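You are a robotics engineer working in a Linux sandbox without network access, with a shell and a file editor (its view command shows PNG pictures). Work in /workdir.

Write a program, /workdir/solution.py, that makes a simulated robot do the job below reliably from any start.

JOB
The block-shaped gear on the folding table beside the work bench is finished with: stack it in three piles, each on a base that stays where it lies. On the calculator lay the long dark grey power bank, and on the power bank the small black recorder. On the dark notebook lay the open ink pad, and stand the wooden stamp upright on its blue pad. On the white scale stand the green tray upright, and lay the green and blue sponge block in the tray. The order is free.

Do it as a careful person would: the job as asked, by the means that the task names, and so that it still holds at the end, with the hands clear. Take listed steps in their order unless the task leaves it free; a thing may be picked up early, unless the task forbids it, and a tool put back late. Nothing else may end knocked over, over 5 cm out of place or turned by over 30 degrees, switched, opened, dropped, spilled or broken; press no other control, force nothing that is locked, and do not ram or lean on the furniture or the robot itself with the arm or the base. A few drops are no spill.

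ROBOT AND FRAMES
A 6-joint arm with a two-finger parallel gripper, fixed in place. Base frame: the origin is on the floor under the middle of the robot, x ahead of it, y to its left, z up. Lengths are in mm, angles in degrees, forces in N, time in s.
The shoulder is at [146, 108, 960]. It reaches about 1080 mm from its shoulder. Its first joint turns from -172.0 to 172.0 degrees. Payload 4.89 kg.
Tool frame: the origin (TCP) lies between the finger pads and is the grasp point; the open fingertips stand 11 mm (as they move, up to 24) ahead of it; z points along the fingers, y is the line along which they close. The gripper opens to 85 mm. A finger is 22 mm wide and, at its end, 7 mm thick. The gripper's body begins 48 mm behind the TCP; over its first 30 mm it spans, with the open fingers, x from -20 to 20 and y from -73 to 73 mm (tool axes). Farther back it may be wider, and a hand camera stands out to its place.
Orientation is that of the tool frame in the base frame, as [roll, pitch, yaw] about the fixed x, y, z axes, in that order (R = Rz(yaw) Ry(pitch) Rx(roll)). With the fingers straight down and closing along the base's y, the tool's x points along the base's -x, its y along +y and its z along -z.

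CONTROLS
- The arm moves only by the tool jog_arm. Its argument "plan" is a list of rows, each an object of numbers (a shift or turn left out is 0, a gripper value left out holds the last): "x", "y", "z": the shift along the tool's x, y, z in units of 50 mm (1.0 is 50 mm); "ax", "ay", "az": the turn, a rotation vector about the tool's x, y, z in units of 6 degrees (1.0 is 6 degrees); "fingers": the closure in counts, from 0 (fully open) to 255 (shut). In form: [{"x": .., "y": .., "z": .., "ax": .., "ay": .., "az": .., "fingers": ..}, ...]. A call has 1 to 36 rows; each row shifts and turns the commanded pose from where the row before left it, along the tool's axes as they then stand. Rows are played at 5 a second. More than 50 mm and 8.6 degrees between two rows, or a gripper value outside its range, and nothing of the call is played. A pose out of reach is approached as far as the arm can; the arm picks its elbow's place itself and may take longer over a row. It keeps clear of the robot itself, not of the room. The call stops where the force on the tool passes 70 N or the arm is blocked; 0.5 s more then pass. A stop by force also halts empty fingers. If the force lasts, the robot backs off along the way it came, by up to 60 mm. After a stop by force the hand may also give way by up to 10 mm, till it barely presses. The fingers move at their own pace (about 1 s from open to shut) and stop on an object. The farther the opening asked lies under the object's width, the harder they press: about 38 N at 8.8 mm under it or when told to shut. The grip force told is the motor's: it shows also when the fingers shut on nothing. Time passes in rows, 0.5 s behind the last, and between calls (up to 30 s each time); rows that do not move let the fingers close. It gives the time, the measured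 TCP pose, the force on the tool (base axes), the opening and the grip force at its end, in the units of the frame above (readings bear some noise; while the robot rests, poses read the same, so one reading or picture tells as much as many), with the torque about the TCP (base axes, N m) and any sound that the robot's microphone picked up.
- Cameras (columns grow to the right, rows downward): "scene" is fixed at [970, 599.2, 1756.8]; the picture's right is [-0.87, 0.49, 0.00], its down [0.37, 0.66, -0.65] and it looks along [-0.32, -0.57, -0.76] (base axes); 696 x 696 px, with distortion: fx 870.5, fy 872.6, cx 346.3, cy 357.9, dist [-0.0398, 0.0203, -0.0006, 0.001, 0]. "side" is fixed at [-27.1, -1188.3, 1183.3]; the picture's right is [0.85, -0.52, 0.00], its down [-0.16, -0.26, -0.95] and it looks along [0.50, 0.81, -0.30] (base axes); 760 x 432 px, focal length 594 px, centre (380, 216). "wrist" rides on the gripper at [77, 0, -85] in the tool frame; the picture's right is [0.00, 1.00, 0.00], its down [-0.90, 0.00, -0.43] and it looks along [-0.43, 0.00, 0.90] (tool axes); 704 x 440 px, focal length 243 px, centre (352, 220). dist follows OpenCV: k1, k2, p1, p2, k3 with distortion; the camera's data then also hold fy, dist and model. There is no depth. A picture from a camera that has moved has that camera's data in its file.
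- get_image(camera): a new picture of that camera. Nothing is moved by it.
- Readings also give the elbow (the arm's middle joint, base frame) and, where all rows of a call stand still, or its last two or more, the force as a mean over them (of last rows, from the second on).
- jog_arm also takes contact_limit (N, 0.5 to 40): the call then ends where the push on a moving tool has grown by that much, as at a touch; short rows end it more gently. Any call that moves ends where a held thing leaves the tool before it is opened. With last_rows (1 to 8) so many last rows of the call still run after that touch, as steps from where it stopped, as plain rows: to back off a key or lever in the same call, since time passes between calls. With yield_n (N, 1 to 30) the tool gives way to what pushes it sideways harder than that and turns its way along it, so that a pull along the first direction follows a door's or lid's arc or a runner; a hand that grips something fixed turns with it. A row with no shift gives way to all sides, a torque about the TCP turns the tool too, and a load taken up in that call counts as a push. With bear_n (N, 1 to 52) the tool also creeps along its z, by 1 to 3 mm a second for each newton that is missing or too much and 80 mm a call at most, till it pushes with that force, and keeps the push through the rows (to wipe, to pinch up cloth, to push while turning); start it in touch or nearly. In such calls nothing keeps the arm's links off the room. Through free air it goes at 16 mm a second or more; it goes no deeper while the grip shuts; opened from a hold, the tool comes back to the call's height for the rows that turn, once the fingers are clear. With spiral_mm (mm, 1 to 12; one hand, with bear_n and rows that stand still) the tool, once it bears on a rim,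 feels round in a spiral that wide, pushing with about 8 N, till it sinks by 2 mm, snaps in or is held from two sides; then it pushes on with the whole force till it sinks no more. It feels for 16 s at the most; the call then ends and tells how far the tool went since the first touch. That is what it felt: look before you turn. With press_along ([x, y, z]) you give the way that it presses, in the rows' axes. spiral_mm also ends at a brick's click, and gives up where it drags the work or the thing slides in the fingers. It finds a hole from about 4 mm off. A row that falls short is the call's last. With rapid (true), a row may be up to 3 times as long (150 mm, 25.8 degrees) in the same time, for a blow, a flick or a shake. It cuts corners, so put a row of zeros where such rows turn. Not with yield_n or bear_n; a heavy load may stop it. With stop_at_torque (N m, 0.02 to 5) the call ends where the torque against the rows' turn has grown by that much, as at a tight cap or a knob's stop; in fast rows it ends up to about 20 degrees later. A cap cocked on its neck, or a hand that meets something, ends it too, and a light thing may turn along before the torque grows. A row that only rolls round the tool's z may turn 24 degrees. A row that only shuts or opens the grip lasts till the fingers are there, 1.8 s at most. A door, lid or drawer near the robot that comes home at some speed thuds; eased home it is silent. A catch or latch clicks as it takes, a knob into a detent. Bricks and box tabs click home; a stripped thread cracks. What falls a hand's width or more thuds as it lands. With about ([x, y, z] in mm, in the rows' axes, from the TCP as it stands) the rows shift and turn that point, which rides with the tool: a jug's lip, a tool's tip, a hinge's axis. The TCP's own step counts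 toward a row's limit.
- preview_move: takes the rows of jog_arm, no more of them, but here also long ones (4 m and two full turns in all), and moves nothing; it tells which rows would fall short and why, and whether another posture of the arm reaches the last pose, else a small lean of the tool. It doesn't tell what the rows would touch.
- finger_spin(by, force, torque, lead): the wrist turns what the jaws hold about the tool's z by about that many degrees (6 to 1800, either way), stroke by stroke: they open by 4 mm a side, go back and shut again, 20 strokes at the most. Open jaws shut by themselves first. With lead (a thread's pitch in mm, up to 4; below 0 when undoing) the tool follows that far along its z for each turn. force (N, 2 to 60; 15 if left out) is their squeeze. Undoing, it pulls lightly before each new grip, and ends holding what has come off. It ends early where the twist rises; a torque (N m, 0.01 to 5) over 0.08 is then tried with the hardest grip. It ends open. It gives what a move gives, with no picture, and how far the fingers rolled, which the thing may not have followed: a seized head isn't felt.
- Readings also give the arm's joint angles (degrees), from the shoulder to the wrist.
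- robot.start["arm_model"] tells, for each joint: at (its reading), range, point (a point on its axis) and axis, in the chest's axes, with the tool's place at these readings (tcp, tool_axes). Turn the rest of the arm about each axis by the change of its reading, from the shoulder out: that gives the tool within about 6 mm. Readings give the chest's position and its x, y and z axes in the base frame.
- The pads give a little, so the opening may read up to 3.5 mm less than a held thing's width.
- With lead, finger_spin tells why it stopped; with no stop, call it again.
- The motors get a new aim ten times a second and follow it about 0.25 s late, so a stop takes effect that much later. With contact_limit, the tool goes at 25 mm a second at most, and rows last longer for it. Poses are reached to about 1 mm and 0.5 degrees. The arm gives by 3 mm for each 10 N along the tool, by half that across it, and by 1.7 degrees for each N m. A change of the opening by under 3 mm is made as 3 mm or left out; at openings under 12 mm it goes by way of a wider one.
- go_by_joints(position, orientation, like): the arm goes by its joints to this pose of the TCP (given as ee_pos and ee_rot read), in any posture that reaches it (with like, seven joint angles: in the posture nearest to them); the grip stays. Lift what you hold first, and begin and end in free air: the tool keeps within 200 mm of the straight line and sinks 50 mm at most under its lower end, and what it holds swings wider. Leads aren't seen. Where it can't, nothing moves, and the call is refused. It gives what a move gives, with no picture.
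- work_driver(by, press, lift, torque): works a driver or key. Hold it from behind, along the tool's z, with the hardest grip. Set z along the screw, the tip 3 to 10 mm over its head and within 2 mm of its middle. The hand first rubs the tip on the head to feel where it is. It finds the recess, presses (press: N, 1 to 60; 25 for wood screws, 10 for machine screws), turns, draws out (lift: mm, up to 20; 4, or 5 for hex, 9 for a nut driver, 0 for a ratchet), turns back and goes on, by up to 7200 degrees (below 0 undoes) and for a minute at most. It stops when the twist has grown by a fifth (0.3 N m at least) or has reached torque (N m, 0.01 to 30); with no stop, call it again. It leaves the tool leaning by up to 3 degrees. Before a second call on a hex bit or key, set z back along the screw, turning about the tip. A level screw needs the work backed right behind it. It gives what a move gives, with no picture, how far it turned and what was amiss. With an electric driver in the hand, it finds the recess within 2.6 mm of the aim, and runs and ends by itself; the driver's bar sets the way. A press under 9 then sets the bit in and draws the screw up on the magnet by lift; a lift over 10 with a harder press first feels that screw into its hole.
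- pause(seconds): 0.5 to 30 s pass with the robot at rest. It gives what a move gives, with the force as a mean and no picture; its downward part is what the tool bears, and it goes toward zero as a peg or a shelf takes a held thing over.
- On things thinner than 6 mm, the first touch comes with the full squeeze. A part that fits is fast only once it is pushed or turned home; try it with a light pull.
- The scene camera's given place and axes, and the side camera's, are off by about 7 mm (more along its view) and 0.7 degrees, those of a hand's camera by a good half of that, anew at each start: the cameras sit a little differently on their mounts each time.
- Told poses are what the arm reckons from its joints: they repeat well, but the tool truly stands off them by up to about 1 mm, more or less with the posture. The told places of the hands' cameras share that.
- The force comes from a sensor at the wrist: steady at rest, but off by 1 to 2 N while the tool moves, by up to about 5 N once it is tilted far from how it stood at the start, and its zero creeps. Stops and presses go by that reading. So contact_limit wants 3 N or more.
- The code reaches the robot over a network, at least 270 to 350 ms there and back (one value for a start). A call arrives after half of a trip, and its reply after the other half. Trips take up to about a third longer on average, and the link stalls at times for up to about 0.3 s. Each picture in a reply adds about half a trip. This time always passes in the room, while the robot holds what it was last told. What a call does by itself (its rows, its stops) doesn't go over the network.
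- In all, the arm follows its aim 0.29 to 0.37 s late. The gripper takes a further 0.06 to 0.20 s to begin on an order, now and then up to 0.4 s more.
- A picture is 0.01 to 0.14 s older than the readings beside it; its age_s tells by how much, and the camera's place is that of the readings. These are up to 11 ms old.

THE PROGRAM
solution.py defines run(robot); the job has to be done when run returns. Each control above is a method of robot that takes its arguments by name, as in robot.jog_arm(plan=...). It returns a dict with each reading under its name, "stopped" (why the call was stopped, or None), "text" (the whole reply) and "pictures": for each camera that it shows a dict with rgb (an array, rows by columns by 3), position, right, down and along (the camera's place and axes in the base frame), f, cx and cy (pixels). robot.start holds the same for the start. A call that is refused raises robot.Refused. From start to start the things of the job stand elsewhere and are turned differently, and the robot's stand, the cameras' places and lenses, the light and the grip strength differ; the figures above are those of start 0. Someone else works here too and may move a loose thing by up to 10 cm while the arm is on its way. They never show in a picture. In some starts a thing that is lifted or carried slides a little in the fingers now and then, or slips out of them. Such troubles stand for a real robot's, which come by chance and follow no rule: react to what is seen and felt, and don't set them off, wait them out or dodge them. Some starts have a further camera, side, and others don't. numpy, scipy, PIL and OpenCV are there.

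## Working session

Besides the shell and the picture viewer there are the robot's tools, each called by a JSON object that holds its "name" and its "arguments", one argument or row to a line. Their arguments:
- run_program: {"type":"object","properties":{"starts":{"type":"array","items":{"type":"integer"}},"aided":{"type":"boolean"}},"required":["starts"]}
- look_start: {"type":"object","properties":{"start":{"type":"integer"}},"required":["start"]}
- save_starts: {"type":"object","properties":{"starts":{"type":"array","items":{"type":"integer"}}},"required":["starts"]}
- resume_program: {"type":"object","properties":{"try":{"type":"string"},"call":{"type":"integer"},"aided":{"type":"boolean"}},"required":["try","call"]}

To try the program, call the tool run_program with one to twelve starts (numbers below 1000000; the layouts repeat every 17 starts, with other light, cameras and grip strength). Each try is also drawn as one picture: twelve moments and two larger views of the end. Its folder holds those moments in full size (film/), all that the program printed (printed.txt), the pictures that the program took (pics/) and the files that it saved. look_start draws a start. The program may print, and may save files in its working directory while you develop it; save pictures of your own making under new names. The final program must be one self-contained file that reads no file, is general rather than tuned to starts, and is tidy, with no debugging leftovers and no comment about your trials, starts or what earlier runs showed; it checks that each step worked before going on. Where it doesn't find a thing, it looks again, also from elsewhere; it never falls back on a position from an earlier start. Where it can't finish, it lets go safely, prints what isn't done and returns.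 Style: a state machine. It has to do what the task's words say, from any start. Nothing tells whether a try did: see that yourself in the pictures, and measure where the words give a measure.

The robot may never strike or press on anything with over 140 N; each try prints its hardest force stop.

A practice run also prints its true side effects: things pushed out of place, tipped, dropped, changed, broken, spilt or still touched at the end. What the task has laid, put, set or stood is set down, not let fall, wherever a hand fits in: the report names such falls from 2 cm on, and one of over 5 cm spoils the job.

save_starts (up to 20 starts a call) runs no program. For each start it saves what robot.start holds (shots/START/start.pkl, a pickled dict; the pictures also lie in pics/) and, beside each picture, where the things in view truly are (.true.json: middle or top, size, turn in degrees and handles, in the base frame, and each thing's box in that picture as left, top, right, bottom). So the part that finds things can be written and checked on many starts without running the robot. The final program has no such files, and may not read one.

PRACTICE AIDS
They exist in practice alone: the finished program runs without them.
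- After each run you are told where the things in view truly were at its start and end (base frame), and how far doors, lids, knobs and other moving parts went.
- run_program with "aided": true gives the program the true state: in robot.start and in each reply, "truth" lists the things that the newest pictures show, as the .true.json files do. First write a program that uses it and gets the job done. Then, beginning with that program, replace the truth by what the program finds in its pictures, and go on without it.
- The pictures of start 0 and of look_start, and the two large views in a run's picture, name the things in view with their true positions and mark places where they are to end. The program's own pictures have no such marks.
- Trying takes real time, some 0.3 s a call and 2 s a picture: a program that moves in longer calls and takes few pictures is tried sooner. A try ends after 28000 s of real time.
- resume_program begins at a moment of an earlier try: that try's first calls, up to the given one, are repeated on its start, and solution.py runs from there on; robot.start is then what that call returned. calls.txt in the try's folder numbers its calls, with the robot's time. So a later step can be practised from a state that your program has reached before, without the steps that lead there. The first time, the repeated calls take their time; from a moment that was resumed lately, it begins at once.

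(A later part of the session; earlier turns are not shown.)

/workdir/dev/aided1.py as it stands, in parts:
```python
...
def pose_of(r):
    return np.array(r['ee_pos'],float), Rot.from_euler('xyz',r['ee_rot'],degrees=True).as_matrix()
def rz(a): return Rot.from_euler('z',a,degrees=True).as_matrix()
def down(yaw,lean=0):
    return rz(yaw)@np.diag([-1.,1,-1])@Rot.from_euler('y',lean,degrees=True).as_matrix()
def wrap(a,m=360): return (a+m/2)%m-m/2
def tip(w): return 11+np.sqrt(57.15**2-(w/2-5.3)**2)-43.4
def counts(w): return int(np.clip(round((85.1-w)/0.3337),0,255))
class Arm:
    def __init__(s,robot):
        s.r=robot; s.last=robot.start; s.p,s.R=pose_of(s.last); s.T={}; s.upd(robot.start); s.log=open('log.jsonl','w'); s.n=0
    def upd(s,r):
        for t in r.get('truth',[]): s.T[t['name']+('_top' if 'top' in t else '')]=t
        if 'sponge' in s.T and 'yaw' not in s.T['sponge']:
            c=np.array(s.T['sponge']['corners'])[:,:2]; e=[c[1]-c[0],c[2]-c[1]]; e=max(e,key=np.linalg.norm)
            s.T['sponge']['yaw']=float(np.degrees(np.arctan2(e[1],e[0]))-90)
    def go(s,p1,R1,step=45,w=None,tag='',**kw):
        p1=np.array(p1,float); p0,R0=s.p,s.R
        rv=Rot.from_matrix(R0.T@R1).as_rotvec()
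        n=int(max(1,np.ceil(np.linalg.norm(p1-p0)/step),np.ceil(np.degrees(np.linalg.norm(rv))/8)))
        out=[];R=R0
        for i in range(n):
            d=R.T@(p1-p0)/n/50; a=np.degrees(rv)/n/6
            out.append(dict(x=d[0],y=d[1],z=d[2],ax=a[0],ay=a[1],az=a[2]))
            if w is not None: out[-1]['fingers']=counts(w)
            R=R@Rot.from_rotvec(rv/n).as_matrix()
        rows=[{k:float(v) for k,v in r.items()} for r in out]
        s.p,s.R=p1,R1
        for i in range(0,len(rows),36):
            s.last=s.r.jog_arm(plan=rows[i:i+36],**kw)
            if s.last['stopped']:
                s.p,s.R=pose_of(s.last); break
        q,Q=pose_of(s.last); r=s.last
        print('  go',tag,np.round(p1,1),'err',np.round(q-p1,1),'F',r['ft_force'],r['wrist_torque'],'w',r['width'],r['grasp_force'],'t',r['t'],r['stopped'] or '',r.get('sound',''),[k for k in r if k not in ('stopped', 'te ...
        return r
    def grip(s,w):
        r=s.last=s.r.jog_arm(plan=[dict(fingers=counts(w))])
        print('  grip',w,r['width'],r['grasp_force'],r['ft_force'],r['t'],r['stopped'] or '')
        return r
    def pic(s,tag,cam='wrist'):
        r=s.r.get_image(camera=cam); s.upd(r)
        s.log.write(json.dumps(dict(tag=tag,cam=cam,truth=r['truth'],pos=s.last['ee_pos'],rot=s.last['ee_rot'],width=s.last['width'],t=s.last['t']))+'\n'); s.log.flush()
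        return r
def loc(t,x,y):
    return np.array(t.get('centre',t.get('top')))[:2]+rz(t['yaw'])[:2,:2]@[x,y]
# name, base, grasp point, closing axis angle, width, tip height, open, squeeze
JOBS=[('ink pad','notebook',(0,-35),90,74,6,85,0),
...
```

View /tmp/v/a.png

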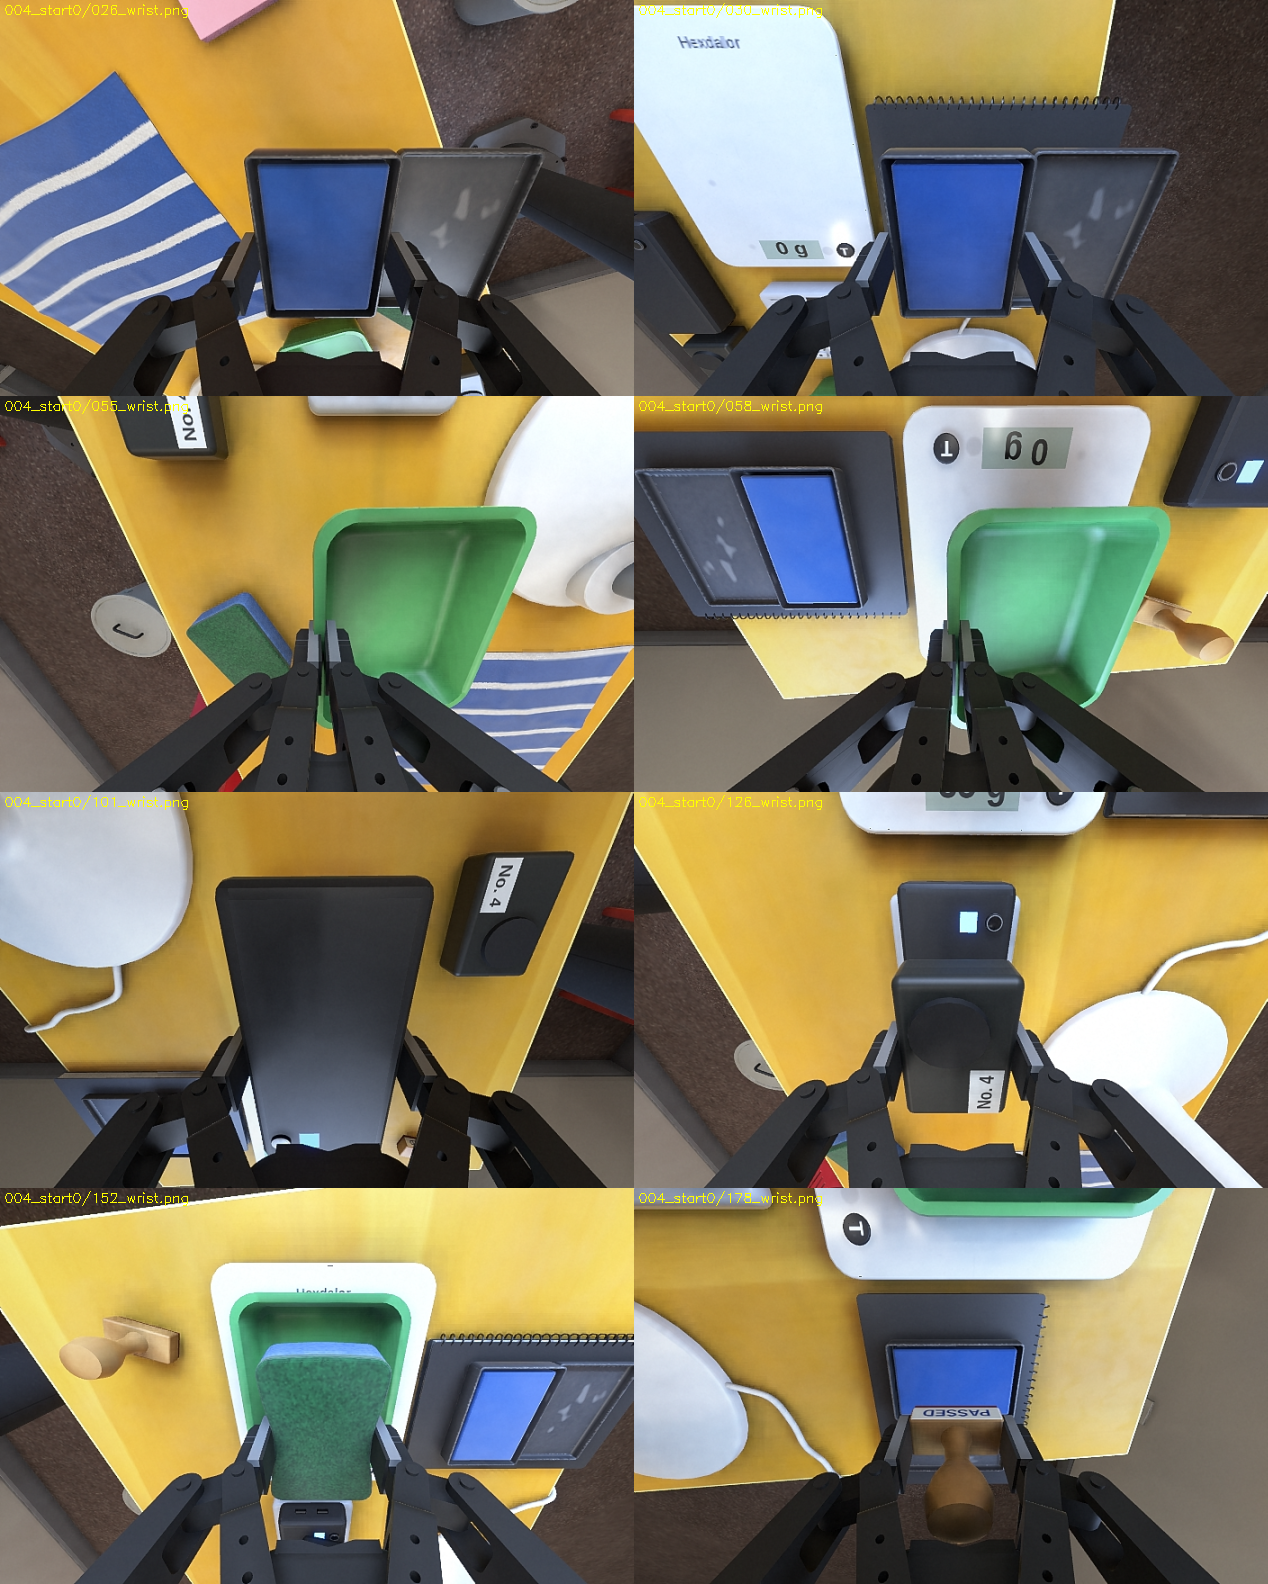

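```bash
cd /workdir; python3 - <<'E'
s=open('dev/aided1.py').read()
head=s[:s.index('# name, base')]
head=head.replace("class Arm:","""_f=open('out.txt','w')
def print(*a):
    _f.write(' '.join(str(x) for x in a)+'\\n'); _f.flush()
class Arm:""")
head=head.replace("        q,Q=pose_of(s.last); r=s.last\n","        q,Q=pose_of(s.last); r=s.last\n        if np.linalg.norm(q-s.p)>2 and not r['stopped']: s.p,s.R=q,Q\n")
head=head.replace("        r=s.r.get_image(camera=cam); s.upd(r)\n","""        old=dict(s.T); r=s.r.get_image(camera=cam); s.upd(r)
        for k,t in s.T.items():
            if k in old and 'centre' in t and k!=s.held and 'key' not in k and np.linalg.norm(np.subtract(t['centre'],old[k]['centre']))>4: print('CHANGE',tag,k,old[k]['centre'],old[k].get('yaw'),'->',t['centre'],t.get('yaw'),t.get('tilt'),'tcp',s.last['ee_pos'])
        if s.held:
            t=s.T[s.held]; q,Q=pose_of(s.last); print('  INHAND',tag,np.round(Q.T@(t['centre']-q)),'tilt',t.get('tilt'),'w',s.last['width'])
""").replace("s.n=0","s.held=None")
body='''
JOBS=[('ink pad','notebook',(0,-35),90,72,6,85,0),
      ('green parts tray','kitchen scale pan_top',(0,-50),90,3,13,30,0),
      ('sponge','green parts tray',(0,0),0,54,12,74,48),
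      ('power bank','calculator',(0,0),0,78,6,85,0),
      ('small recorder','power bank',(0,0),0,60,8,74,0),
      ('rubber stamp','ink pad_top',(0,0),0,52,7,66,0)]
TOP={'notebook':713,'kitchen scale pan_top':718,'calculator':716,'power bank':744,'green parts tray':722,'ink pad_top':727}
def ctr(t): return np.array(t.get('centre',t.get('top')))
def run(robot):
    a=Arm(robot); T=a.T
    a.go([a.p[0],a.p[1],1000],down(0))
    x0=T['green parts tray']['centre'][0]; y0=T['green parts tray']['centre'][1]
    for y in (-200,100,400):
        a.go([x0-90,y0+y,1000],down(0)); a.pic('survey')
    a.go([x0+130,y0+450,900],down(0)); a.pic('survey')
    a.go([x0-70,y0+350,900],down(0))
    for name,base,g,ax,w,th,op,sq in JOBS:
      for attempt in range(4):
        print('JOB',name,attempt); a.held=None
        t=dict(T[name]); old=ctr(t)
        if name=='green parts tray': g=min([(0,50),(0,-50)],key=lambda g:loc(t,*g)[0])
        xy=loc(t,*g); yaw=wrap(t['yaw']+ax-90,180)
        R0=down(yaw)
        if name=='green parts tray': R0=Rot.from_rotvec(-np.sign(g[1])*np.radians(10)*rz(t['yaw'])[:,0]).as_matrix()@R0
        z0=t['foot_top_z'][0] if 'foot_top_z' in t else t['top_z']-32
        P=np.array([*xy,z0+th+tip(w)]); up=-R0[:,2]
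        if name=='green parts tray': P[:2]+=rz(t['yaw'])[:2,1]*np.sign(g[1])*3.5
        a.go([*xy,a.p[2]],down(yaw),w=85); a.go([*xy,830],down(yaw)); a.pic('hover '+name)
        if np.linalg.norm(ctr(T[name])-old)>3: a.go([*xy,850],down(yaw)); continue
        if t.get('tilt',0)>10: print('TILTED',t); a.go([*xy,850],down(yaw)); break
        a.go(P+up*(38 if name!='rubber stamp' else 70),R0,w=op); a.pic('near '+name)
        if np.linalg.norm(ctr(T[name])-old)>3: a.go([*xy,850],down(yaw)); continue
        r=a.go(P,R0,step=5,contact_limit=6); a.pic('around '+name)
        if np.linalg.norm(ctr(T[name])-old)>3 or r['stopped']: a.go([*xy,850],down(yaw)); continue
        r=a.grip(sq); a.held=name
        zc={'ink pad':805,'green parts tray':815,'sponge':815,'power bank':810,'small recorder':825,'rubber stamp':825}[name]
        r=a.go(P+[0,0,25],R0,step=10,tag='lift'); a.pic('lifted '+name)
        def gone(r): return r['stopped'] or r['grasp_force']<3 or r['width']<w/2
        def lost():
            print('LOST',a.last['text'][:400]); a.pic('lost '+name); print(T[name]); a.held=None; a.grip(85); a.go([*a.p[:2],850],a.R); a.go([min(a.p[0],x0-70),a.p[1],880],down(0)); a.pic('lost '+name)
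        if gone(r): lost(); continue
        r=a.go([*P[:2],zc],R0,step=25,tag='lift')
        if gone(r): lost(); continue
        b=dict(T[base]); ok=False
        for k in range(3):
            b=dict(T[base]); byaw=b['yaw']; old=ctr(b)
            if name in ('sponge','green parts tray'): byaw+=90
            opts=[byaw+d for d in ((0,180) if name!='ink pad' else (0,90,180,270))]
            def cost(o):
                c=abs(wrap(yaw+wrap(o-t['yaw'])))
                if name=='ink pad': c+=-4*(rz(o)[:2,:2]@g)@[-.7,1]
                return c
            o=min(opts,key=cost); D=rz(o-t['yaw'])
            Q=ctr(b)+D@(P-ctr(t)); R=D@R0
            if k==0:
                mid=Rot.from_rotvec(Rot.from_matrix(R0@down(0).T).as_rotvec()/2).as_matrix()@down(0)
                r=a.go([x0-90,Q[1]-60 if Q[0]>x0+50 else (Q[1]+P[1])/2,zc],down(0) if name!='green parts tray' else R0,tag='carry'); a.pic('mid '+name)
                if gone(r): break
            r=a.go([*Q[:2],zc],R,tag='carry'); a.pic('over '+name)
            if gone(r): break
            if np.linalg.norm(ctr(T[base])-old)<3: ok=True; break
        if not ok: lost(); continue
        Q[2]=TOP[base]+P[2]-z0
        if base in('calculator','power bank'): R=Rot.from_rotvec(np.radians(3.1)*rz(T['calculator']['yaw'])[:,0]).as_matrix()@R
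        r=a.go(Q+[0,0,12],R,step=25)
        if gone(r): lost(); continue
        a.go(Q-[0,0,8],R,step=1.5,contact_limit=4,tag='set')
        a.pic('set '+name); a.held=None
        a.grip(min(85,w+16)); a.go(a.p-R[:,2]*(35 if name!='rubber stamp' else 70),R,step=15); a.go([*Q[:2],860],R,w=85); a.pic('placed '+name); print('  placed',T[name]['centre'],T[name].get('tilt'),ctr(T[base]))
        if Q[0]>x0+50: a.go([x0-70,y0+350,860],down(0))
        else: a.go([min(Q[0],x0-70),Q[1],860],down(0))
        break
    a.go([x0-80,y0+250,950],down(0)); a.pic('end'); a.pic('end','scene')
'''
open('dev/aided2.py','w').write(head+body)
E
cp dev/aided2.py solution.py
```

```text
(no output)
```

{"name": "run_program", "arguments": {
  "starts": [1,2,3,4,5,6],
  "aided": true
}}

```text
start 1: the program ran to its end; ended at 233 s after 151 calls; force stops 0; side effects: none; picture: runs/005_start1/film.png
truly, at the start (base frame, mm): power bank middle [590.0, 40.0, 714.0], turned 0.0 degrees; calculator middle [740.0, -50.0, 710.0], turned 0.0 degrees; small recorder middle [624.0, -123.0, 715.0], turned 134.0 degrees; ink pad middle [658.0, -415.0, 708.0], turned 94.0 degrees; notebook middle [932.0, 122.0, 706.0], turned 180.0 degrees; rubber stamp middle [523.0, 185.0, 734.0], turned 171.0 degrees; ink pad top [694.0, -412.0, 714.0], turned 94.0 degrees; green parts tray middle [750.0, -250.0, 717.0], turned -90.0 degrees; kitchen scale pan top [750.0, 188.0, 718.0], turned 0.0 degrees; sponge middle [589.0, -241.0, 716.0]; pass tray top [750.0, -250.0, 704.0], turned -90.0 degrees
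truly, at the end (base frame, mm): power bank middle [740.0, -49.0, 730.0], turned 0.0 degrees; calculator middle [740.0, -50.0, 710.0], turned 0.0 degrees; small recorder middle [739.0, -49.0, 759.0], turned 0.0 degrees; ink pad middle [932.0, 122.0, 721.0], turned -180.0 degrees; notebook middle [932.0, 122.0, 706.0], turned 180.0 degrees; rubber stamp middle [932.0, 157.0, 761.0], turned 180.0 degrees; ink pad top [932.0, 158.0, 727.0], turned -180.0 degrees; green parts tray middle [748.0, 189.0, 735.0], turned 90.0 degrees; kitchen scale pan top [750.0, 188.0, 718.0], turned 0.0 degrees; sponge middle [748.0, 189.0, 738.0]; pass tray top [748.0, 189.0, 722.0], turned 90.0 degrees; power bank key middle [765.0, 9.0, 748.0], slid to -0.0 (shut 0.0, open 2.0); kitchen scale tare button middle [805.0, 84.0, 719.0], slid to -0.0 (shut 0.0, open 2.0); kitchen scale middle [750.0, 170.0, 709.0], turned 0.0 degrees; desk fan vanes middle [946.0, -206.0, 965.0], turned to -0.0 degrees (shut 0.0, open 180.0); desk fan middle [939.0, -165.0, 899.0], turned 10.0 degrees
truly, parts that move: desk fan vanes turns from 0 (shut) to 180 (open) degrees: -0 at the start, -0 to -0 on the way, -0 at the end; desk fan speed dial turns from 0 (shut) to 120 (open) degrees: 0 at the start, 0 to 0 on the way, 0 at the end; power bank key slides from 0 (shut) to 2 (open) mm: -0 at the start, -0 to -0 on the way, -0 at the end; kitchen scale tare button slides from 0 (shut) to 2 (open) mm: -0 at the start, -0 to -0 on the way, -0 at the end

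start 2: the program ran to its end; ended at 372 s after 237 calls; force stops 0; side effects: ink pad was dropped, not set down; ink pad was let fall 5 cm into its place; picture: runs/005_start2/film.png
truly, at the start (base frame, mm): power bank middle [576.0, -43.0, 714.0], turned 150.0 degrees; calculator middle [740.0, -100.0, 710.0], turned 0.0 degrees; small recorder middle [620.0, -219.0, 715.0], turned 180.0 degrees; ink pad middle [643.0, -524.0, 708.0], turned 77.0 degrees; notebook middle [950.0, 100.0, 706.0], turned -90.0 degrees; rubber stamp middle [584.0, 125.0, 734.0], turned -97.0 degrees; ink pad top [678.0, -532.0, 714.0], turned 77.0 degrees; green parts tray middle [750.0, -300.0, 717.0], turned -90.0 degrees; kitchen scale pan top [750.0, 138.0, 718.0], turned 0.0 degrees; sponge middle [628.0, -383.0, 716.0]; pass tray top [750.0, -300.0, 704.0], turned -90.0 degrees; power bank key middle [525.0, -81.0, 728.0], slid to -0.0 (shut 0.0, open 2.0); kitchen scale middle [750.0, 120.0, 709.0], turned 0.0 degrees; kitchen scale tare button middle [805.0, 34.0, 719.0], slid to -0.0 (shut 0.0, open 2.0); desk fan middle [939.0, -215.0, 899.0], turned 10.0 degrees
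truly, at the end (base frame, mm): power bank middle [741.0, -101.0, 730.0], turned 0.0 degrees; calculator middle [740.0, -100.0, 710.0], turned 0.0 degrees; small recorder middle [741.0, -102.0, 759.0], turned 0.0 degrees; ink pad middle [951.0, 100.0, 721.0], turned -90.0 degrees; notebook middle [950.0, 100.0, 706.0], turned -90.0 degrees; rubber stamp middle [915.0, 100.0, 761.0], turned -90.0 degrees; ink pad top [915.0, 100.0, 727.0], turned -90.0 degrees; green parts tray middle [749.0, 138.0, 735.0], turned 91.0 degrees; kitchen scale pan top [750.0, 138.0, 718.0], turned 0.0 degrees; sponge middle [750.0, 139.0, 738.0]; pass tray top [749.0, 138.0, 722.0], turned 91.0 degrees; power bank key middle [766.0, -43.0, 748.0], slid to -0.0 (shut 0.0, open 2.0); kitchen scale tare button middle [805.0, 34.0, 719.0], slid to -0.0 (shut 0.0, open 2.0); kitchen scale middle [750.0, 120.0, 709.0], turned 0.0 degrees; desk fan vanes middle [946.0, -256.0, 965.0], turned to 0.0 degrees (shut 0.0, open 180.0); desk fan middle [939.0, -215.0, 899.0], turned 10.0 degrees
truly, parts that move: power bank key slides from 0 (shut) to 2 (open) mm: -0 at the start, -0 to -0 on the way, -0 at the end; kitchen scale tare button slides from 0 (shut) to 2 (open) mm: -0 at the start, -0 to -0 on the way, -0 at the end; desk fan vanes turns from 0 (shut) to 180 (open) degrees: -0 at the start, -0 to -0 on the way, 0 at the end; desk fan speed dial turns from 0 (shut) to 120 (open) degrees: 0 at the start, 0 to 0 on the way, 0 at the end

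start 3: the program ran to its end; ended at 268 s after 175 calls; force stops 0; side effects: stamp tipped; ink pad was let fall 5 cm into its place; picture: runs/005_start3/film.png
truly, at the start (base frame, mm): power bank middle [540.0, -60.0, 714.0], turned 0.0 degrees; calculator middle [690.0, -150.0, 710.0], turned 0.0 degrees; small recorder middle [549.0, -246.0, 715.0], turned -124.0 degrees; ink pad middle [568.0, -568.0, 708.0], turned 108.0 degrees; notebook middle [900.0, 50.0, 706.0], turned -90.0 degrees; rubber stamp middle [538.0, 84.0, 734.0], turned -156.0 degrees; ink pad top [603.0, -557.0, 714.0], turned 108.0 degrees; green parts tray middle [700.0, -350.0, 717.0], turned -90.0 degrees; kitchen scale pan top [700.0, 88.0, 718.0], turned 0.0 degrees; sponge middle [542.0, -415.0, 716.0]; pass tray top [700.0, -350.0, 704.0], turned -90.0 degrees; power bank key middle [565.0, -1.0, 728.0], slid to -0.0 (shut 0.0, open 2.0); kitchen scale middle [700.0, 70.0, 709.0], turned 0.0 degrees; kitchen scale tare button middle [755.0, -16.0, 719.0], slid to -0.0 (shut 0.0, open 2.0)
truly, at the end (base frame, mm): power bank middle [687.0, -137.0, 738.0], turned 0.0 degrees; calculator middle [690.0, -150.0, 710.0], turned 0.0 degrees; small recorder middle [541.0, -256.0, 715.0], turned -124.0 degrees; ink pad middle [583.0, -246.0, 738.0], turned 146.0 degrees; notebook middle [900.0, 50.0, 706.0], turned -90.0 degrees; rubber stamp middle [615.0, -154.0, 728.0], turned 8.0 degrees; ink pad top [603.0, -215.0, 735.0], turned 146.0 degrees; green parts tray middle [699.0, 87.0, 735.0], turned 90.0 degrees; kitchen scale pan top [700.0, 88.0, 718.0], turned 0.0 degrees; sponge middle [698.0, 88.0, 738.0]; pass tray top [699.0, 87.0, 722.0],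 turned 90.0 degrees; power bank key middle [712.0, -77.0, 748.0], slid to -0.0 (shut 0.0, open 2.0); kitchen scale tare button middle [755.0, -16.0, 719.0], slid to -0.0 (shut 0.0, open 2.0); kitchen scale middle [700.0, 70.0, 709.0], turned 0.0 degrees; desk fan vanes middle [896.0, -306.0, 965.0], turned to 0.0 degrees (shut 0.0, open 180.0); desk fan middle [889.0, -265.0, 899.0], turned 10.0 degrees
truly, parts that move: power bank key slides from 0 (shut) to 2 (open) mm: -0 at the start, -0 to -0 on the way, -0 at the end; kitchen scale tare button slides from 0 (shut) to 2 (open) mm: -0 at the start, -0 to -0 on the way, -0 at the end; desk fan vanes turns from 0 (shut) to 180 (open) degrees: -0 at the start, -0 to -0 on the way, 0 at the end; desk fan speed dial turns from 0 (shut) to 120 (open) degrees: 0 at the start, 0 to 0 on the way, 0 at the end

start 4: the program ran to its end; ended at 257 s after 151 calls; force stops 0; side effects: none; picture: runs/005_start4/film.png
truly, at the start (base frame, mm): power bank middle [511.0, -55.0, 714.0], turned -161.0 degrees; calculator middle [655.0, -120.0, 710.0], turned -12.0 degrees; small recorder middle [530.0, -220.0, 715.0], turned 173.0 degrees; ink pad middle [606.0, -542.0, 708.0], turned -131.0 degrees; notebook middle [904.0, 67.0, 706.0], turned 3.0 degrees; rubber stamp middle [487.0, 214.0, 734.0], turned -21.0 degrees; ink pad top [578.0, -518.0, 714.0], turned -131.0 degrees; green parts tray middle [700.0, -300.0, 717.0], turned -90.0 degrees; kitchen scale pan top [700.0, 138.0, 718.0], turned 0.0 degrees; sponge middle [547.0, -348.0, 716.0]; pass tray top [700.0, -300.0, 704.0], turned -90.0 degrees; power bank key middle [507.0, -119.0, 728.0], slid to -0.0 (shut 0.0, open 2.0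)
truly, at the end (base frame, mm): power bank middle [656.0, -120.0, 730.0], turned -12.0 degrees; calculator middle [655.0, -120.0, 710.0], turned -12.0 degrees; small recorder middle [656.0, -120.0, 759.0], turned 168.0 degrees; ink pad middle [903.0, 66.0, 721.0], turned -177.0 degrees; notebook middle [904.0, 67.0, 706.0], turned 3.0 degrees; rubber stamp middle [903.0, 101.0, 761.0], turned -177.0 degrees; ink pad top [902.0, 102.0, 727.0], turned -177.0 degrees; green parts tray middle [701.0, 137.0, 735.0], turned 90.0 degrees; kitchen scale pan top [700.0, 138.0, 718.0], turned 0.0 degrees; sponge middle [702.0, 135.0, 738.0]; pass tray top [701.0, 137.0, 722.0], turned 90.0 degrees; power bank key middle [692.0, -68.0, 748.0], slid to -0.0 (shut 0.0, open 2.0); kitchen scale tare button middle [755.0, 34.0, 719.0], slid to -0.0 (shut 0.0, open 2.0); kitchen scale middle [700.0, 120.0, 709.0], turned 0.0 degrees; desk fan vanes middle [896.0, -256.0, 965.0], turned to -0.0 degrees (shut 0.0, open 180.0); desk fan middle [889.0, -215.0, 899.0], turned 10.0 degrees
truly, parts that move: power bank key slides from 0 (shut) to 2 (open) mm: -0 at the start, -0 to -0 on the way, -0 at the end; desk fan vanes turns from 0 (shut) to 180 (open) degrees: -0 at the start, -0 to -0 on the way, -0 at the end; desk fan speed dial turns from 0 (shut) to 120 (open) degrees: 0 at the start, 0 to 0 on the way, 0 at the end; kitchen scale tare button slides from 0 (shut) to 2 (open) mm: -0 at the start, -0 to -0 on the way, -0 at the end

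start 5: the program ran to its end; ended at 233 s after 151 calls; force stops 0; side effects: none; picture: runs/005_start5/film.png
truly, at the start (base frame, mm): power bank middle [538.0, 1.0, 714.0], turned -17.0 degrees; calculator middle [690.0, -100.0, 710.0], turned 0.0 degrees; small recorder middle [524.0, -176.0, 715.0], turned -99.0 degrees; ink pad middle [627.0, -611.0, 708.0], turned -88.0 degrees; notebook middle [918.0, 125.0, 706.0], turned -177.0 degrees; rubber stamp middle [501.0, 203.0, 734.0], turned 83.0 degrees; ink pad top [591.0, -612.0, 714.0], turned -88.0 degrees; green parts tray middle [700.0, -300.0, 717.0], turned -90.0 degrees; kitchen scale pan top [700.0, 138.0, 718.0], turned 0.0 degrees; sponge middle [600.0, -458.0, 716.0]; pass tray top [700.0, -300.0, 704.0], turned -90.0 degrees
truly, at the end (base frame, mm): power bank middle [690.0, -100.0, 730.0], turned 0.0 degrees; calculator middle [690.0, -100.0, 710.0], turned 0.0 degrees; small recorder middle [690.0, -100.0, 759.0], turned 0.0 degrees; ink pad middle [920.0, 125.0, 721.0], turned -87.0 degrees; notebook middle [918.0, 125.0, 706.0], turned -177.0 degrees; rubber stamp middle [884.0, 123.0, 761.0], turned 93.0 degrees; ink pad top [884.0, 123.0, 727.0], turned -87.0 degrees; green parts tray middle [699.0, 138.0, 735.0], turned 90.0 degrees; kitchen scale pan top [700.0, 138.0, 718.0], turned 0.0 degrees; sponge middle [698.0, 137.0, 738.0]; pass tray top [699.0, 138.0, 722.0], turned 90.0 degrees; power bank key middle [716.0, -42.0, 748.0], slid to -0.0 (shut 0.0, open 2.0); kitchen scale tare button middle [755.0, 34.0, 719.0], slid to -0.0 (shut 0.0, open 2.0); kitchen scale middle [700.0, 120.0, 709.0], turned 0.0 degrees; desk fan vanes middle [896.0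, -256.0, 965.0], turned to -0.0 degrees (shut 0.0, open 180.0); desk fan middle [889.0, -215.0, 899.0], turned 10.0 degrees
truly, parts that move: desk fan vanes turns from 0 (shut) to 180 (open) degrees: -0 at the start, -0 to -0 on the way, -0 at the end; desk fan speed dial turns from 0 (shut) to 120 (open) degrees: 0 at the start, 0 to 0 on the way, 0 at the end; power bank key slides from 0 (shut) to 2 (open) mm: -0 at the start, -0 to -0 on the way, -0 at the end; kitchen scale tare button slides from 0 (shut) to 2 (open) mm: -0 at the start, -0 to -0 on the way, -0 at the end

start 6: the program ran to its end; ended at 250 s after 151 calls; force stops 0; side effects: none; picture: runs/005_start6/film.png
truly, at the start (base frame, mm): power bank middle [574.0, -20.0, 714.0], turned 19.0 degrees; calculator middle [740.0, -100.0, 710.0], turned 0.0 degrees; small recorder middle [605.0, -204.0, 715.0], turned -64.0 degrees; ink pad middle [675.0, -517.0, 708.0], turned -20.0 degrees; notebook middle [950.0, 100.0, 706.0], turned -90.0 degrees; rubber stamp middle [565.0, 202.0, 734.0], turned 59.0 degrees; ink pad top [663.0, -551.0, 714.0], turned -20.0 degrees; green parts tray middle [750.0, -300.0, 717.0], turned -90.0 degrees; kitchen scale pan top [750.0, 138.0, 718.0], turned 0.0 degrees; sponge middle [625.0, -353.0, 716.0]; pass tray top [750.0, -300.0, 704.0], turned -90.0 degrees
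truly, at the end (base frame, mm): power bank middle [740.0, -99.0, 730.0], turned 0.0 degrees; calculator middle [740.0, -100.0, 710.0], turned 0.0 degrees; small recorder middle [740.0, -98.0, 759.0], turned 0.0 degrees; ink pad middle [951.0, 101.0, 721.0], turned -90.0 degrees; notebook middle [950.0, 100.0, 706.0], turned -90.0 degrees; rubber stamp middle [915.0, 102.0, 761.0], turned 90.0 degrees; ink pad top [915.0, 101.0, 727.0], turned -90.0 degrees; green parts tray middle [749.0, 139.0, 735.0], turned 90.0 degrees; kitchen scale pan top [750.0, 138.0, 718.0], turned 0.0 degrees; sponge middle [750.0, 140.0, 738.0]; pass tray top [749.0, 139.0, 722.0], turned 90.0 degrees; power bank key middle [765.0, -41.0, 748.0], slid to -0.0 (shut 0.0, open 2.0); kitchen scale tare button middle [805.0, 34.0, 719.0], slid to -0.0 (shut 0.0, open 2.0); kitchen scale middle [750.0, 120.0, 709.0], turned 0.0 degrees; desk fan vanes middle [946.0, -256.0, 965.0], turned to -0.0 degrees (shut 0.0, open 180.0); desk fan middle [939.0, -215.0, 899.0], turned 10.0 degrees
truly, parts that move: desk fan vanes turns from 0 (shut) to 180 (open) degrees: -0 at the start, -0 to -0 on the way, -0 at the end; desk fan speed dial turns from 0 (shut) to 120 (open) degrees: 0 at the start, 0 to 0 on the way, 0 at the end; power bank key slides from 0 (shut) to 2 (open) mm: -0 at the start, -0 to -0 on the way, -0 at the end; kitchen scale tare button slides from 0 (shut) to 2 (open) mm: -0 at the start, -0 to -0 on the way, -0 at the end
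```

```bash
cd /workdir; for d in runs/00[5-9]* runs/010*; do echo == $d; grep -E 'CHANGE|LOST|TILTED' $d/out.txt | grep -v 'CHANGE placed' | cut -c1-250; grep -E 'stopped|ended' $d/out.txt | grep -v 'go set' | cut -c1-250; done
```

```text
== runs/005_start1
== runs/005_start2
LOST t: 42.5
LOST t: 71.2
LOST t: 131.0
LOST t: 267.4
LOST t: 329.4
  go carry [915. 100. 805.] err [ 0.1 -0.9  0.1] F [-0.4, -0.1, 0.2] [0.01, -0.09, 0.0] w 35.5 1.0 t 42.5 stopped in row 12: the held thing left the tool; the commanded pose is now the measured one  ['stopped in row 12']
  go carry [660.  40. 805.] err [-0.1  0.  -0.6] F [-0.2, 0.0, 0.1] [0.02, -0.04, 0.0] w 3.5 0.9 t 71.2 stopped in row 12: the held thing left the tool; the commanded pose is now the measured one  ['stopped in row 12']
  go carry [660.  78. 815.] err [  7.2 -67.3  -1.7] F [-0.2, -0.6, -0.8] [0.09, -0.09, 0.0] w 0.0 20.5 t 131.0 stopped in row 8: the held thing left the tool; the commanded pose is now the measured one  ['stopped in row 8']
  go lift [584.  125.  752.9] err [0.4 0.1 0.1] F [0.2, -0.3, -0.6] [0.09, 0.03, 0.0] w 38.2 1.1 t 329.4 stopped in row 3: the held thing left the tool; the commanded pose is now the measured one  ['stopped in row 3']
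== runs/005_start3
LOST t: 40.2
TILTED {'name': 'ink pad', 'centre': [589.0, -234.0, 738.0], 'size': [110.0, 144.0, 16.0], 'yaw': 146.0, 'tilt': 13, 'foot_top_z': [714.0, 761.0]}
LOST t: 68.5
CHANGE hover small recorder power bank [688.0, -145.0, 745.0] -1.0 -> [686.0, -143.0, 740.0] -1.0 5 tcp [548.9, -245.8, 828.3]
CHANGE around small recorder ink pad [589.0, -236.0, 738.0] 145.0 -> [586.0, -239.0, 738.0] 147.0 8 tcp [549.7, -245.9, 760.6]
CHANGE around small recorder small recorder [545.0, -249.0, 715.0] -125.0 -> [542.0, -255.0, 715.0] -124.0 0 tcp [546.3, -249.8, 760.3]
CHANGE around small recorder power bank [686.0, -138.0, 740.0] -1.0 -> [687.0, -137.0, 744.0] 0.0 9 tcp [542.4, -256.3, 758.4]
CHANGE hover rubber stamp power bank [687.0, -137.0, 744.0] 0.0 -> [687.0, -137.0, 738.0] 0.0 4 tcp [538.9, 84.2, 830.7]
  go carry [610.  25. 805.] err [  -1.8 -133.6   -0.4] F [0.0, 0.0, -0.1] [-0.01, -0.02, 0.01] w 2.0 1.5 t 40.2 stopped in row 11: the held thing left the tool; the commanded pose is now the measured one  ['stopped in row 11']
  go lift [ 646.5 -350.   815. ] err [0.4 0.  0.1] F [0.5, 0.2, 0.2] [-0.05, 0.05, -0.02] w 0.0 26.8 t 68.5 stopped in row 3: the held thing left the tool; the commanded pose is now the measured one  ['stopped in row 3']
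  go  [ 549.  -246.   727.1] err [ 0.7 -0.8 32.4] F [0.9, 1.0, 5.2] [-0.01, 0.07, 0.0] w 70.4 0.1 t 198.6 stopped in row 4: the force on the tool changed by as much as was asked; the commanded pose now lies on the row's line, as far along as the tool
  go  [ 549.  -246.   727.1] err [ 0.7  0.1 33.5] F [0.1, 3.6, 8.8] [0.04, 0.09, 0.13] w 64.8 1.8 t 207.7 stopped in row 4: the force on the tool changed by as much as was asked; the commanded pose now lies on the row's line, as far along as the tool
  go  [ 546.  -249.   727.1] err [ 0.3 -0.8 33.2] F [1.1, 2.0, 8.6] [0.01, 0.11, 0.01] w 64.8 1.2 t 217.1 stopped in row 4: the force on the tool changed by as much as was asked; the commanded pose now lies on the row's line, as far along as the tool
  go  [ 542.  -255.   727.1] err [ 0.4 -1.3 31.3] F [0.0, 0.5, 2.8] [-0.14, 0.15, -0.03] w 74.4 1.3 t 226.4 stopped in row 4: the force on the tool changed by as much as was asked; the commanded pose now lies on the row's line, as far along as the to
== runs/005_start4
== runs/005_start5
== runs/005_start6
== runs/010*grep: runs/010*/out.txt: No such file or directory
grep: runs/010*/out.txt: No such file or directory
```

```bash
cd /workdir; grep -E 'JOB|INHAND|LOST|^\{|left the tool|grip|placed \[|sound|thud' runs/005_start2/out.txt | sed 's/the commanded pose.*//; s/.size.: [^]]*\]//' | cut -c1-170
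```

```text
JOB ink pad 0
  grip 0 72.5 26.4 [-0.9, 0.5, 5.3] 30.9 
  INHAND lifted ink pad [-2. 36. 16.] tilt 0 w 72.5
  INHAND mid ink pad [-3. 36. 19.] tilt 1 w 72.5
  go carry [915. 100. 805.] err [ 0.1 -0.9  0.1] F [-0.4, -0.1, 0.2] [0.01, -0.09, 0.0] w 35.5 1.0 t 42.5 stopped in row 12: the held thing left the tool; 
  INHAND over ink pad [-3. 43. 84.] tilt 0 w 35.5
LOST t: 42.5
  INHAND lost ink pad [-3. 43. 84.] tilt 0 w 35.5
{'name': 'ink pad', 'centre': [958.0, 96.0, 721.0], , 'yaw': -90.0, 'tilt': 0, 'foot_top_z': [713.0, 729.0]}
  grip 85 85.0 0.1 [-0.1, -0.1, 0.2] 45.9 
JOB ink pad 1
  grip 0 72.5 26.3 [-1.9, -0.3, 4.7] 63.9 
  INHAND lifted ink pad [-0. 36. 16.] tilt 0 w 72.5
  go carry [660.  40. 805.] err [-0.1  0.  -0.6] F [-0.2, 0.0, 0.1] [0.02, -0.04, 0.0] w 3.5 0.9 t 71.2 stopped in row 12: the held thing left the tool; 
  INHAND mid ink pad [-37.  46.  78.] tilt 0 w 3.5
LOST t: 71.2
  INHAND lost ink pad [-37.  46.  78.] tilt 0 w 3.5
{'name': 'ink pad', 'centre': [697.0, 86.0, 726.0], , 'yaw': -13.0, 'tilt': 0, 'foot_top_z': [718.0, 734.0]}
  grip 85 85.0 0.0 [0.0, -0.3, 0.2] 74.7 
JOB ink pad 2
  grip 0 72.5 26.0 [-1.4, 0.1, 3.7] 88.6 
  INHAND lifted ink pad [ 1. 36. 16.] tilt 0 w 72.5
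  INHAND mid ink pad [ 0. 36. 16.] tilt 0 w 72.5
  INHAND over ink pad [ 0. 37. 15.] tilt 0 w 72.5
  INHAND set ink pad [ 0. 36. 15.] tilt 0 w 72.5
  grip 85 85.0 0.0 [-0.2, 0.0, 0.4] 105.0 
  placed [951.0, 100.0, 721.0] 0 [950. 100. 706.]
JOB green parts tray 0
  grip 0 2.7 21.9 [-0.3, -0.6, -0.6] 124.8 
  INHAND lifted green parts tray [-0. 50. 30.] tilt 0 w 2.7
  go carry [660.  78. 815.] err [  7.2 -67.3  -1.7] F [-0.2, -0.6, -0.8] [0.09, -0.09, 0.0] w 0.0 20.5 t 131.0 stopped in row 8: the held thing left the tool; 
  INHAND mid green parts tray [-98.  26.  86.] tilt 3 w 0.0
LOST t: 131.0
  INHAND lost green parts tray [-98.  26.  86.] tilt 3 w 0.0
{'name': 'green parts tray', 'centre': [707.0, -88.0, 734.0], , 'yaw': -97.0, 'tilt': 3, 'foot_top_z': [713.0, 756.0]}
  grip 85 85.0 0.1 [-0.3, -0.6, -0.9] 134.4 
JOB green parts tray 1
  grip 0 2.7 21.8 [-0.6, -0.2, -0.4] 152.4 
  INHAND lifted green parts tray [ -0. -51.  25.] tilt 3 w 2.7
  INHAND mid green parts tray [ -0. -50.  25.] tilt 3 w 2.7
  INHAND over green parts tray [ -1. -49.  31.] tilt 3 w 2.7
  INHAND set green parts tray [ -1. -50.  31.] tilt 2 w 2.7
  grip 19 18.7 0.1 [-0.1, -0.4, 0.6] 170.6 
  placed [749.0, 138.0, 735.0] 0 [750. 138. 718.]
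JOB sponge 0
  grip 48 50.3 5.3 [-0.5, -0.3, 3.8] 190.8 
  INHAND lifted sponge [-0. -0. 22.] tilt None w 49.9
  INHAND mid sponge [-0.  0. 22.] tilt None w 49.9
  INHAND over sponge [-0.  1. 22.] tilt None w 49.9
  INHAND set sponge [ 0.  0. 19.] tilt None w 50.3
  grip 70 70.6 0.0 [-0.1, -0.6, 0.0] 209.3 
  placed [750.0, 139.0, 738.0] None [749. 138. 735.]
JOB power bank 0
  grip 0 78.0 26.7 [-1.2, -0.6, 0.3] 228.2 
  INHAND lifted power bank [-1. -1.  6.] tilt 0 w 78.0
  INHAND mid power bank [-1. -0.  6.] tilt 0 w 78.0
  INHAND over power bank [-2.  0.  6.] tilt 1 w 78.0
  INHAND set power bank [-1.  1.  6.] tilt 3 w 78.0
  grip 85 85.0 0.0 [-0.2, -0.3, 0.4] 245.9 
  placed [741.0, -101.0, 730.0] 3 [ 740. -100.  710.]
JOB small recorder 0
  grip 0 60.1 27.2 [-0.2, 0.0, -0.3] 265.8 
  INHAND lifted small recorder [ 0. -0. 37.] tilt 0 w 54.2
LOST t: 267.4
  INHAND lost small recorder [ 0. 17. 37.] tilt 0 w 54.2
{'name': 'small recorder', 'centre': [637.0, -219.0, 715.0], , 'yaw': 180.0, 'tilt': 0, 'foot_top_z': [700.0, 730.0]}
  grip 85 84.6 0.1 [-0.5, -0.1, -0.7] 271.2 
JOB small recorder 1
  grip 0 60.1 26.2 [0.0, -0.6, 0.2] 289.6 
  INHAND lifted small recorder [ 1.  0. 11.] tilt 0 w 60.1
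  INHAND mid small recorder [ 1. -0. 11.] tilt 0 w 60.1
  INHAND over small recorder [ 1. -0. 16.] tilt 0 w 60.1
  INHAND set small recorder [ 1.  0. 15.] tilt 3 w 60.1
  grip 76 76.4 0.1 [-0.2, -0.4, 0.3] 307.2 
  placed [741.0, -102.0, 759.0] 3 [ 741. -101.  730.]
JOB rubber stamp 0
  grip 0 51.9 26.3 [0.0, -0.4, 0.4] 327.5 
  go lift [584.  125.  752.9] err [0.4 0.1 0.1] F [0.2, -0.3, -0.6] [0.09, 0.03, 0.0] w 38.2 1.1 t 329.4 stopped in row 3: the held thing left the tool; 
  INHAND lifted rubber stamp [ 0. -0. 18.] tilt 0 w 38.2
LOST t: 329.4
  INHAND lost rubber stamp [ 0. -0. 18.] tilt 0 w 38.2
{'name': 'rubber stamp', 'centre': [584.0, 125.0, 735.0], , 'yaw': -99.0, 'tilt': 0, 'foot_top_z': [700.0, 769.0]}
  grip 85 85.0 0.0 [0.3, -0.4, -0.6] 332.5 
JOB rubber stamp 1
  grip 0 51.9 26.8 [-0.2, -0.7, 0.5] 347.6 
  INHAND lifted rubber stamp [-0. -0. -6.] tilt 0 w 51.9
  INHAND mid rubber stamp [-0. -0. -6.] tilt 0 w 51.9
  INHAND over rubber stamp [-1.  0. -2.] tilt 0 w 51.9
  INHAND set rubber stamp [-0.  0. -3.] tilt 0 w 51.9
  grip 68 67.9 0.1 [0.2, -0.4, 0.0] 362.8 
  placed [915.0, 100.0, 761.0] 0 [915. 100. 727.]
```

```bash
cd /workdir; grep -E 'JOB|INHAND|LOST|^\{|left the tool|sound|thud' runs/005_start3/out.txt | sed 's/the commanded pose.*//; s/.size.: [^]]*\]//' | cut -c1-170 | head -24; grep -A16 LOST runs/005_start2/out.txt | head -18 | cut -c1-200; for s in 1 4 5 6; do grep -E 'INHAND (lifted|set)' runs/005_start$s/out.txt | cut -c10-70 | paste - - ; done
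```

```text
JOB ink pad 0
  INHAND lifted ink pad [ -1. -36.  16.] tilt 0 w 72.4
  go carry [610.  25. 805.] err [  -1.8 -133.6   -0.4] F [0.0, 0.0, -0.1] [-0.01, -0.02, 0.01] w 2.0 1.5 t 40.2 stopped in row 11: the held thing left the tool; 
  INHAND mid ink pad [ -17. -125.   67.] tilt 13 w 2.0
LOST t: 40.2
  INHAND lost ink pad [ -17. -125.   67.] tilt 13 w 2.0
{'name': 'ink pad', 'centre': [589.0, -234.0, 738.0], , 'yaw': 146.0, 'tilt': 13, 'foot_top_z': [714.0, 761.0]}
JOB ink pad 1
JOB green parts tray 0
  INHAND lifted green parts tray [ 0. 50. 29.] tilt 0 w 2.8
  go lift [ 646.5 -350.   815. ] err [0.4 0.  0.1] F [0.5, 0.2, 0.2] [-0.05, 0.05, -0.02] w 0.0 26.8 t 68.5 stopped in row 3: the held thing left the tool; 
LOST t: 68.5
  INHAND lost green parts tray [ -3.  26. 104.] tilt 0 w 0.0
{'name': 'green parts tray', 'centre': [691.0, -353.0, 717.0], , 'yaw': -91.0, 'tilt': 0, 'foot_top_z': [700.0, 735.0]}
JOB green parts tray 1
  INHAND lifted green parts tray [ -0. -50.  28.] tilt 0 w 2.8
  INHAND mid green parts tray [ -1. -50.  28.] tilt 0 w 2.8
  INHAND over green parts tray [ -0. -50.  29.] tilt 0 w 2.8
  INHAND set green parts tray [ -1. -50.  28.] tilt 0 w 2.8
JOB sponge 0
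  INHAND lifted sponge [-0.  0. 22.] tilt None w 49.6
  INHAND mid sponge [-1.  0. 21.] tilt None w 49.6
  INHAND over sponge [-0.  0. 21.] tilt None w 49.6
  INHAND set sponge [-1. -0. 19.] tilt None w 50.0
LOST t: 42.5
ee_pos: [915.1, 99.1, 805.1]
ee_rot: [-179.9, -0.1, 90.1]
ft_force: [-0.4, -0.1, 0.2]
wrist_torque: [0.01, -0.09, 0.0]
width: 35.5
grasp_force: 1.0
joint angles: [-2.4, 62.0, 0.0, 44.7, 106.6, 89.9, 87.6]
elbow: [435.1, -7.8, 1160.1]
joints allow a turn about the tool's z of: [80.0, -260.0]
chest position: [0.0, -0.0, 959.9]
chest axes: [[1.0, 0.0, 0.0], [0.0, 1.0, 0.0], [0.0, 0.0, 1.0]]
s
  INHAND lost ink pad [-3. 43. 84.] tilt 0 w 35.5
{'name': 'ink pad', 'centre': [958.0, 96.0, 721.0], 'size': [110.0, 144.0, 16.0], 'yaw': -90.0, 'tilt': 0, 'foot_top_z': [713.0, 729.0]}
  grip 85 85.0 0.1 [-0.1, -0.1, 0.2] 45.9 
  go  [915.1  99.1 850. ] err [ 0.1 -0.1  0.2] F [-0.4, 0.0, -0.1] [-0.01, -0.06, -0.01] w 85.0 0.1 t 47.1   
--
lifted ink pad [ -0. -36.  17.] tilt 0 w 72.4	set ink pad [  0. -36.  17.] tilt 0 w 72.4
lifted green parts tray [-1. 49. 28.] tilt 0 w 2.8	set green parts tray [-0. 49. 28.] tilt 1 w 2.8
lifted sponge [-0.  1. 22.] tilt None w 49.1	set sponge [-0. -0. 19.] tilt None w 49.6
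lifted power bank [ 0. -1.  5.] tilt 0 w 78.0	set power bank [ 0. -0.  9.] tilt 3 w 78.0
lifted small recorder [-0. -0. 12.] tilt 0 w 60.1	set small recorder [-0. -0. 13.] tilt 3 w 60.1
lifted rubber stamp [ 0.  0. -8.] tilt 0 w 51.9	set rubber stamp [ 1.  0. -3.] tilt 0 w 51.9
lifted ink pad [  1. -35.  13.] tilt 0 w 76.0	set ink pad [  1. -35.  13.] tilt 0 w 76.0
lifted green parts tray [ 1. 50. 30.] tilt 0 w 2.7	set green parts tray [ 1. 50. 29.] tilt 0 w 2.7
lifted sponge [ 1. -0. 22.] tilt None w 49.5	set sponge [ 1. -0. 19.] tilt None w 49.9
lifted power bank [0. 0. 3.] tilt 0 w 78.0	set power bank [ 1. -1.  4.] tilt 3 w 78.0
lifted small recorder [ 0. -0. 11.] tilt 0 w 60.1	set small recorder [ 0.  0. 11.] tilt 3 w 60.1
lifted rubber stamp [-1.  0. -5.] tilt 0 w 51.9	set rubber stamp [-0.  0. -6.] tilt 0 w 51.9
lifted ink pad [-1. 36. 16.] tilt 1 w 72.4	set ink pad [-1. 36. 16.] tilt 0 w 72.4
lifted green parts tray [-0. 49. 30.] tilt 0 w 2.8	set green parts tray [ 1. 50. 30.] tilt 1 w 2.8
lifted sponge [-0. -0. 23.] tilt None w 49.6	set sponge [-0. -0. 19.] tilt None w 50.0
lifted power bank [-0. -0.  7.] tilt 0 w 78.0	set power bank [0. 0. 7.] tilt 3 w 78.0
lifted small recorder [ 0. -0. 12.] tilt 0 w 60.0	set small recorder [ 1. -0. 12.] tilt 3 w 60.0
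lifted rubber stamp [-0.  0. -5.] tilt 0 w 52.0	set rubber stamp [-0. -0. -6.] tilt 0 w 52.0
lifted ink pad [ 0. 36. 16.] tilt 0 w 72.3	set ink pad [ 1. 36. 17.] tilt 0 w 72.3
lifted green parts tray [-1. 50. 28.] tilt 0 w 2.7	set green parts tray [-1. 50. 28.] tilt 0 w 2.7
lifted sponge [-0.  0. 23.] tilt None w 49.2	set sponge [-1.  0. 20.] tilt None w 49.5
lifted power bank [ 1. -0.  5.] tilt 0 w 78.0	set power bank [0. 0. 6.] tilt 3 w 78.0
lifted small recorder [ 0. -1. 12.] tilt 0 w 60.0	set small recorder [ 0.  0. 13.] tilt 3 w 60.0
lifted rubber stamp [-1.  1. -5.] tilt 0 w 51.9	set rubber stamp [-1.  1. -6.] tilt 0 w 51.9
```

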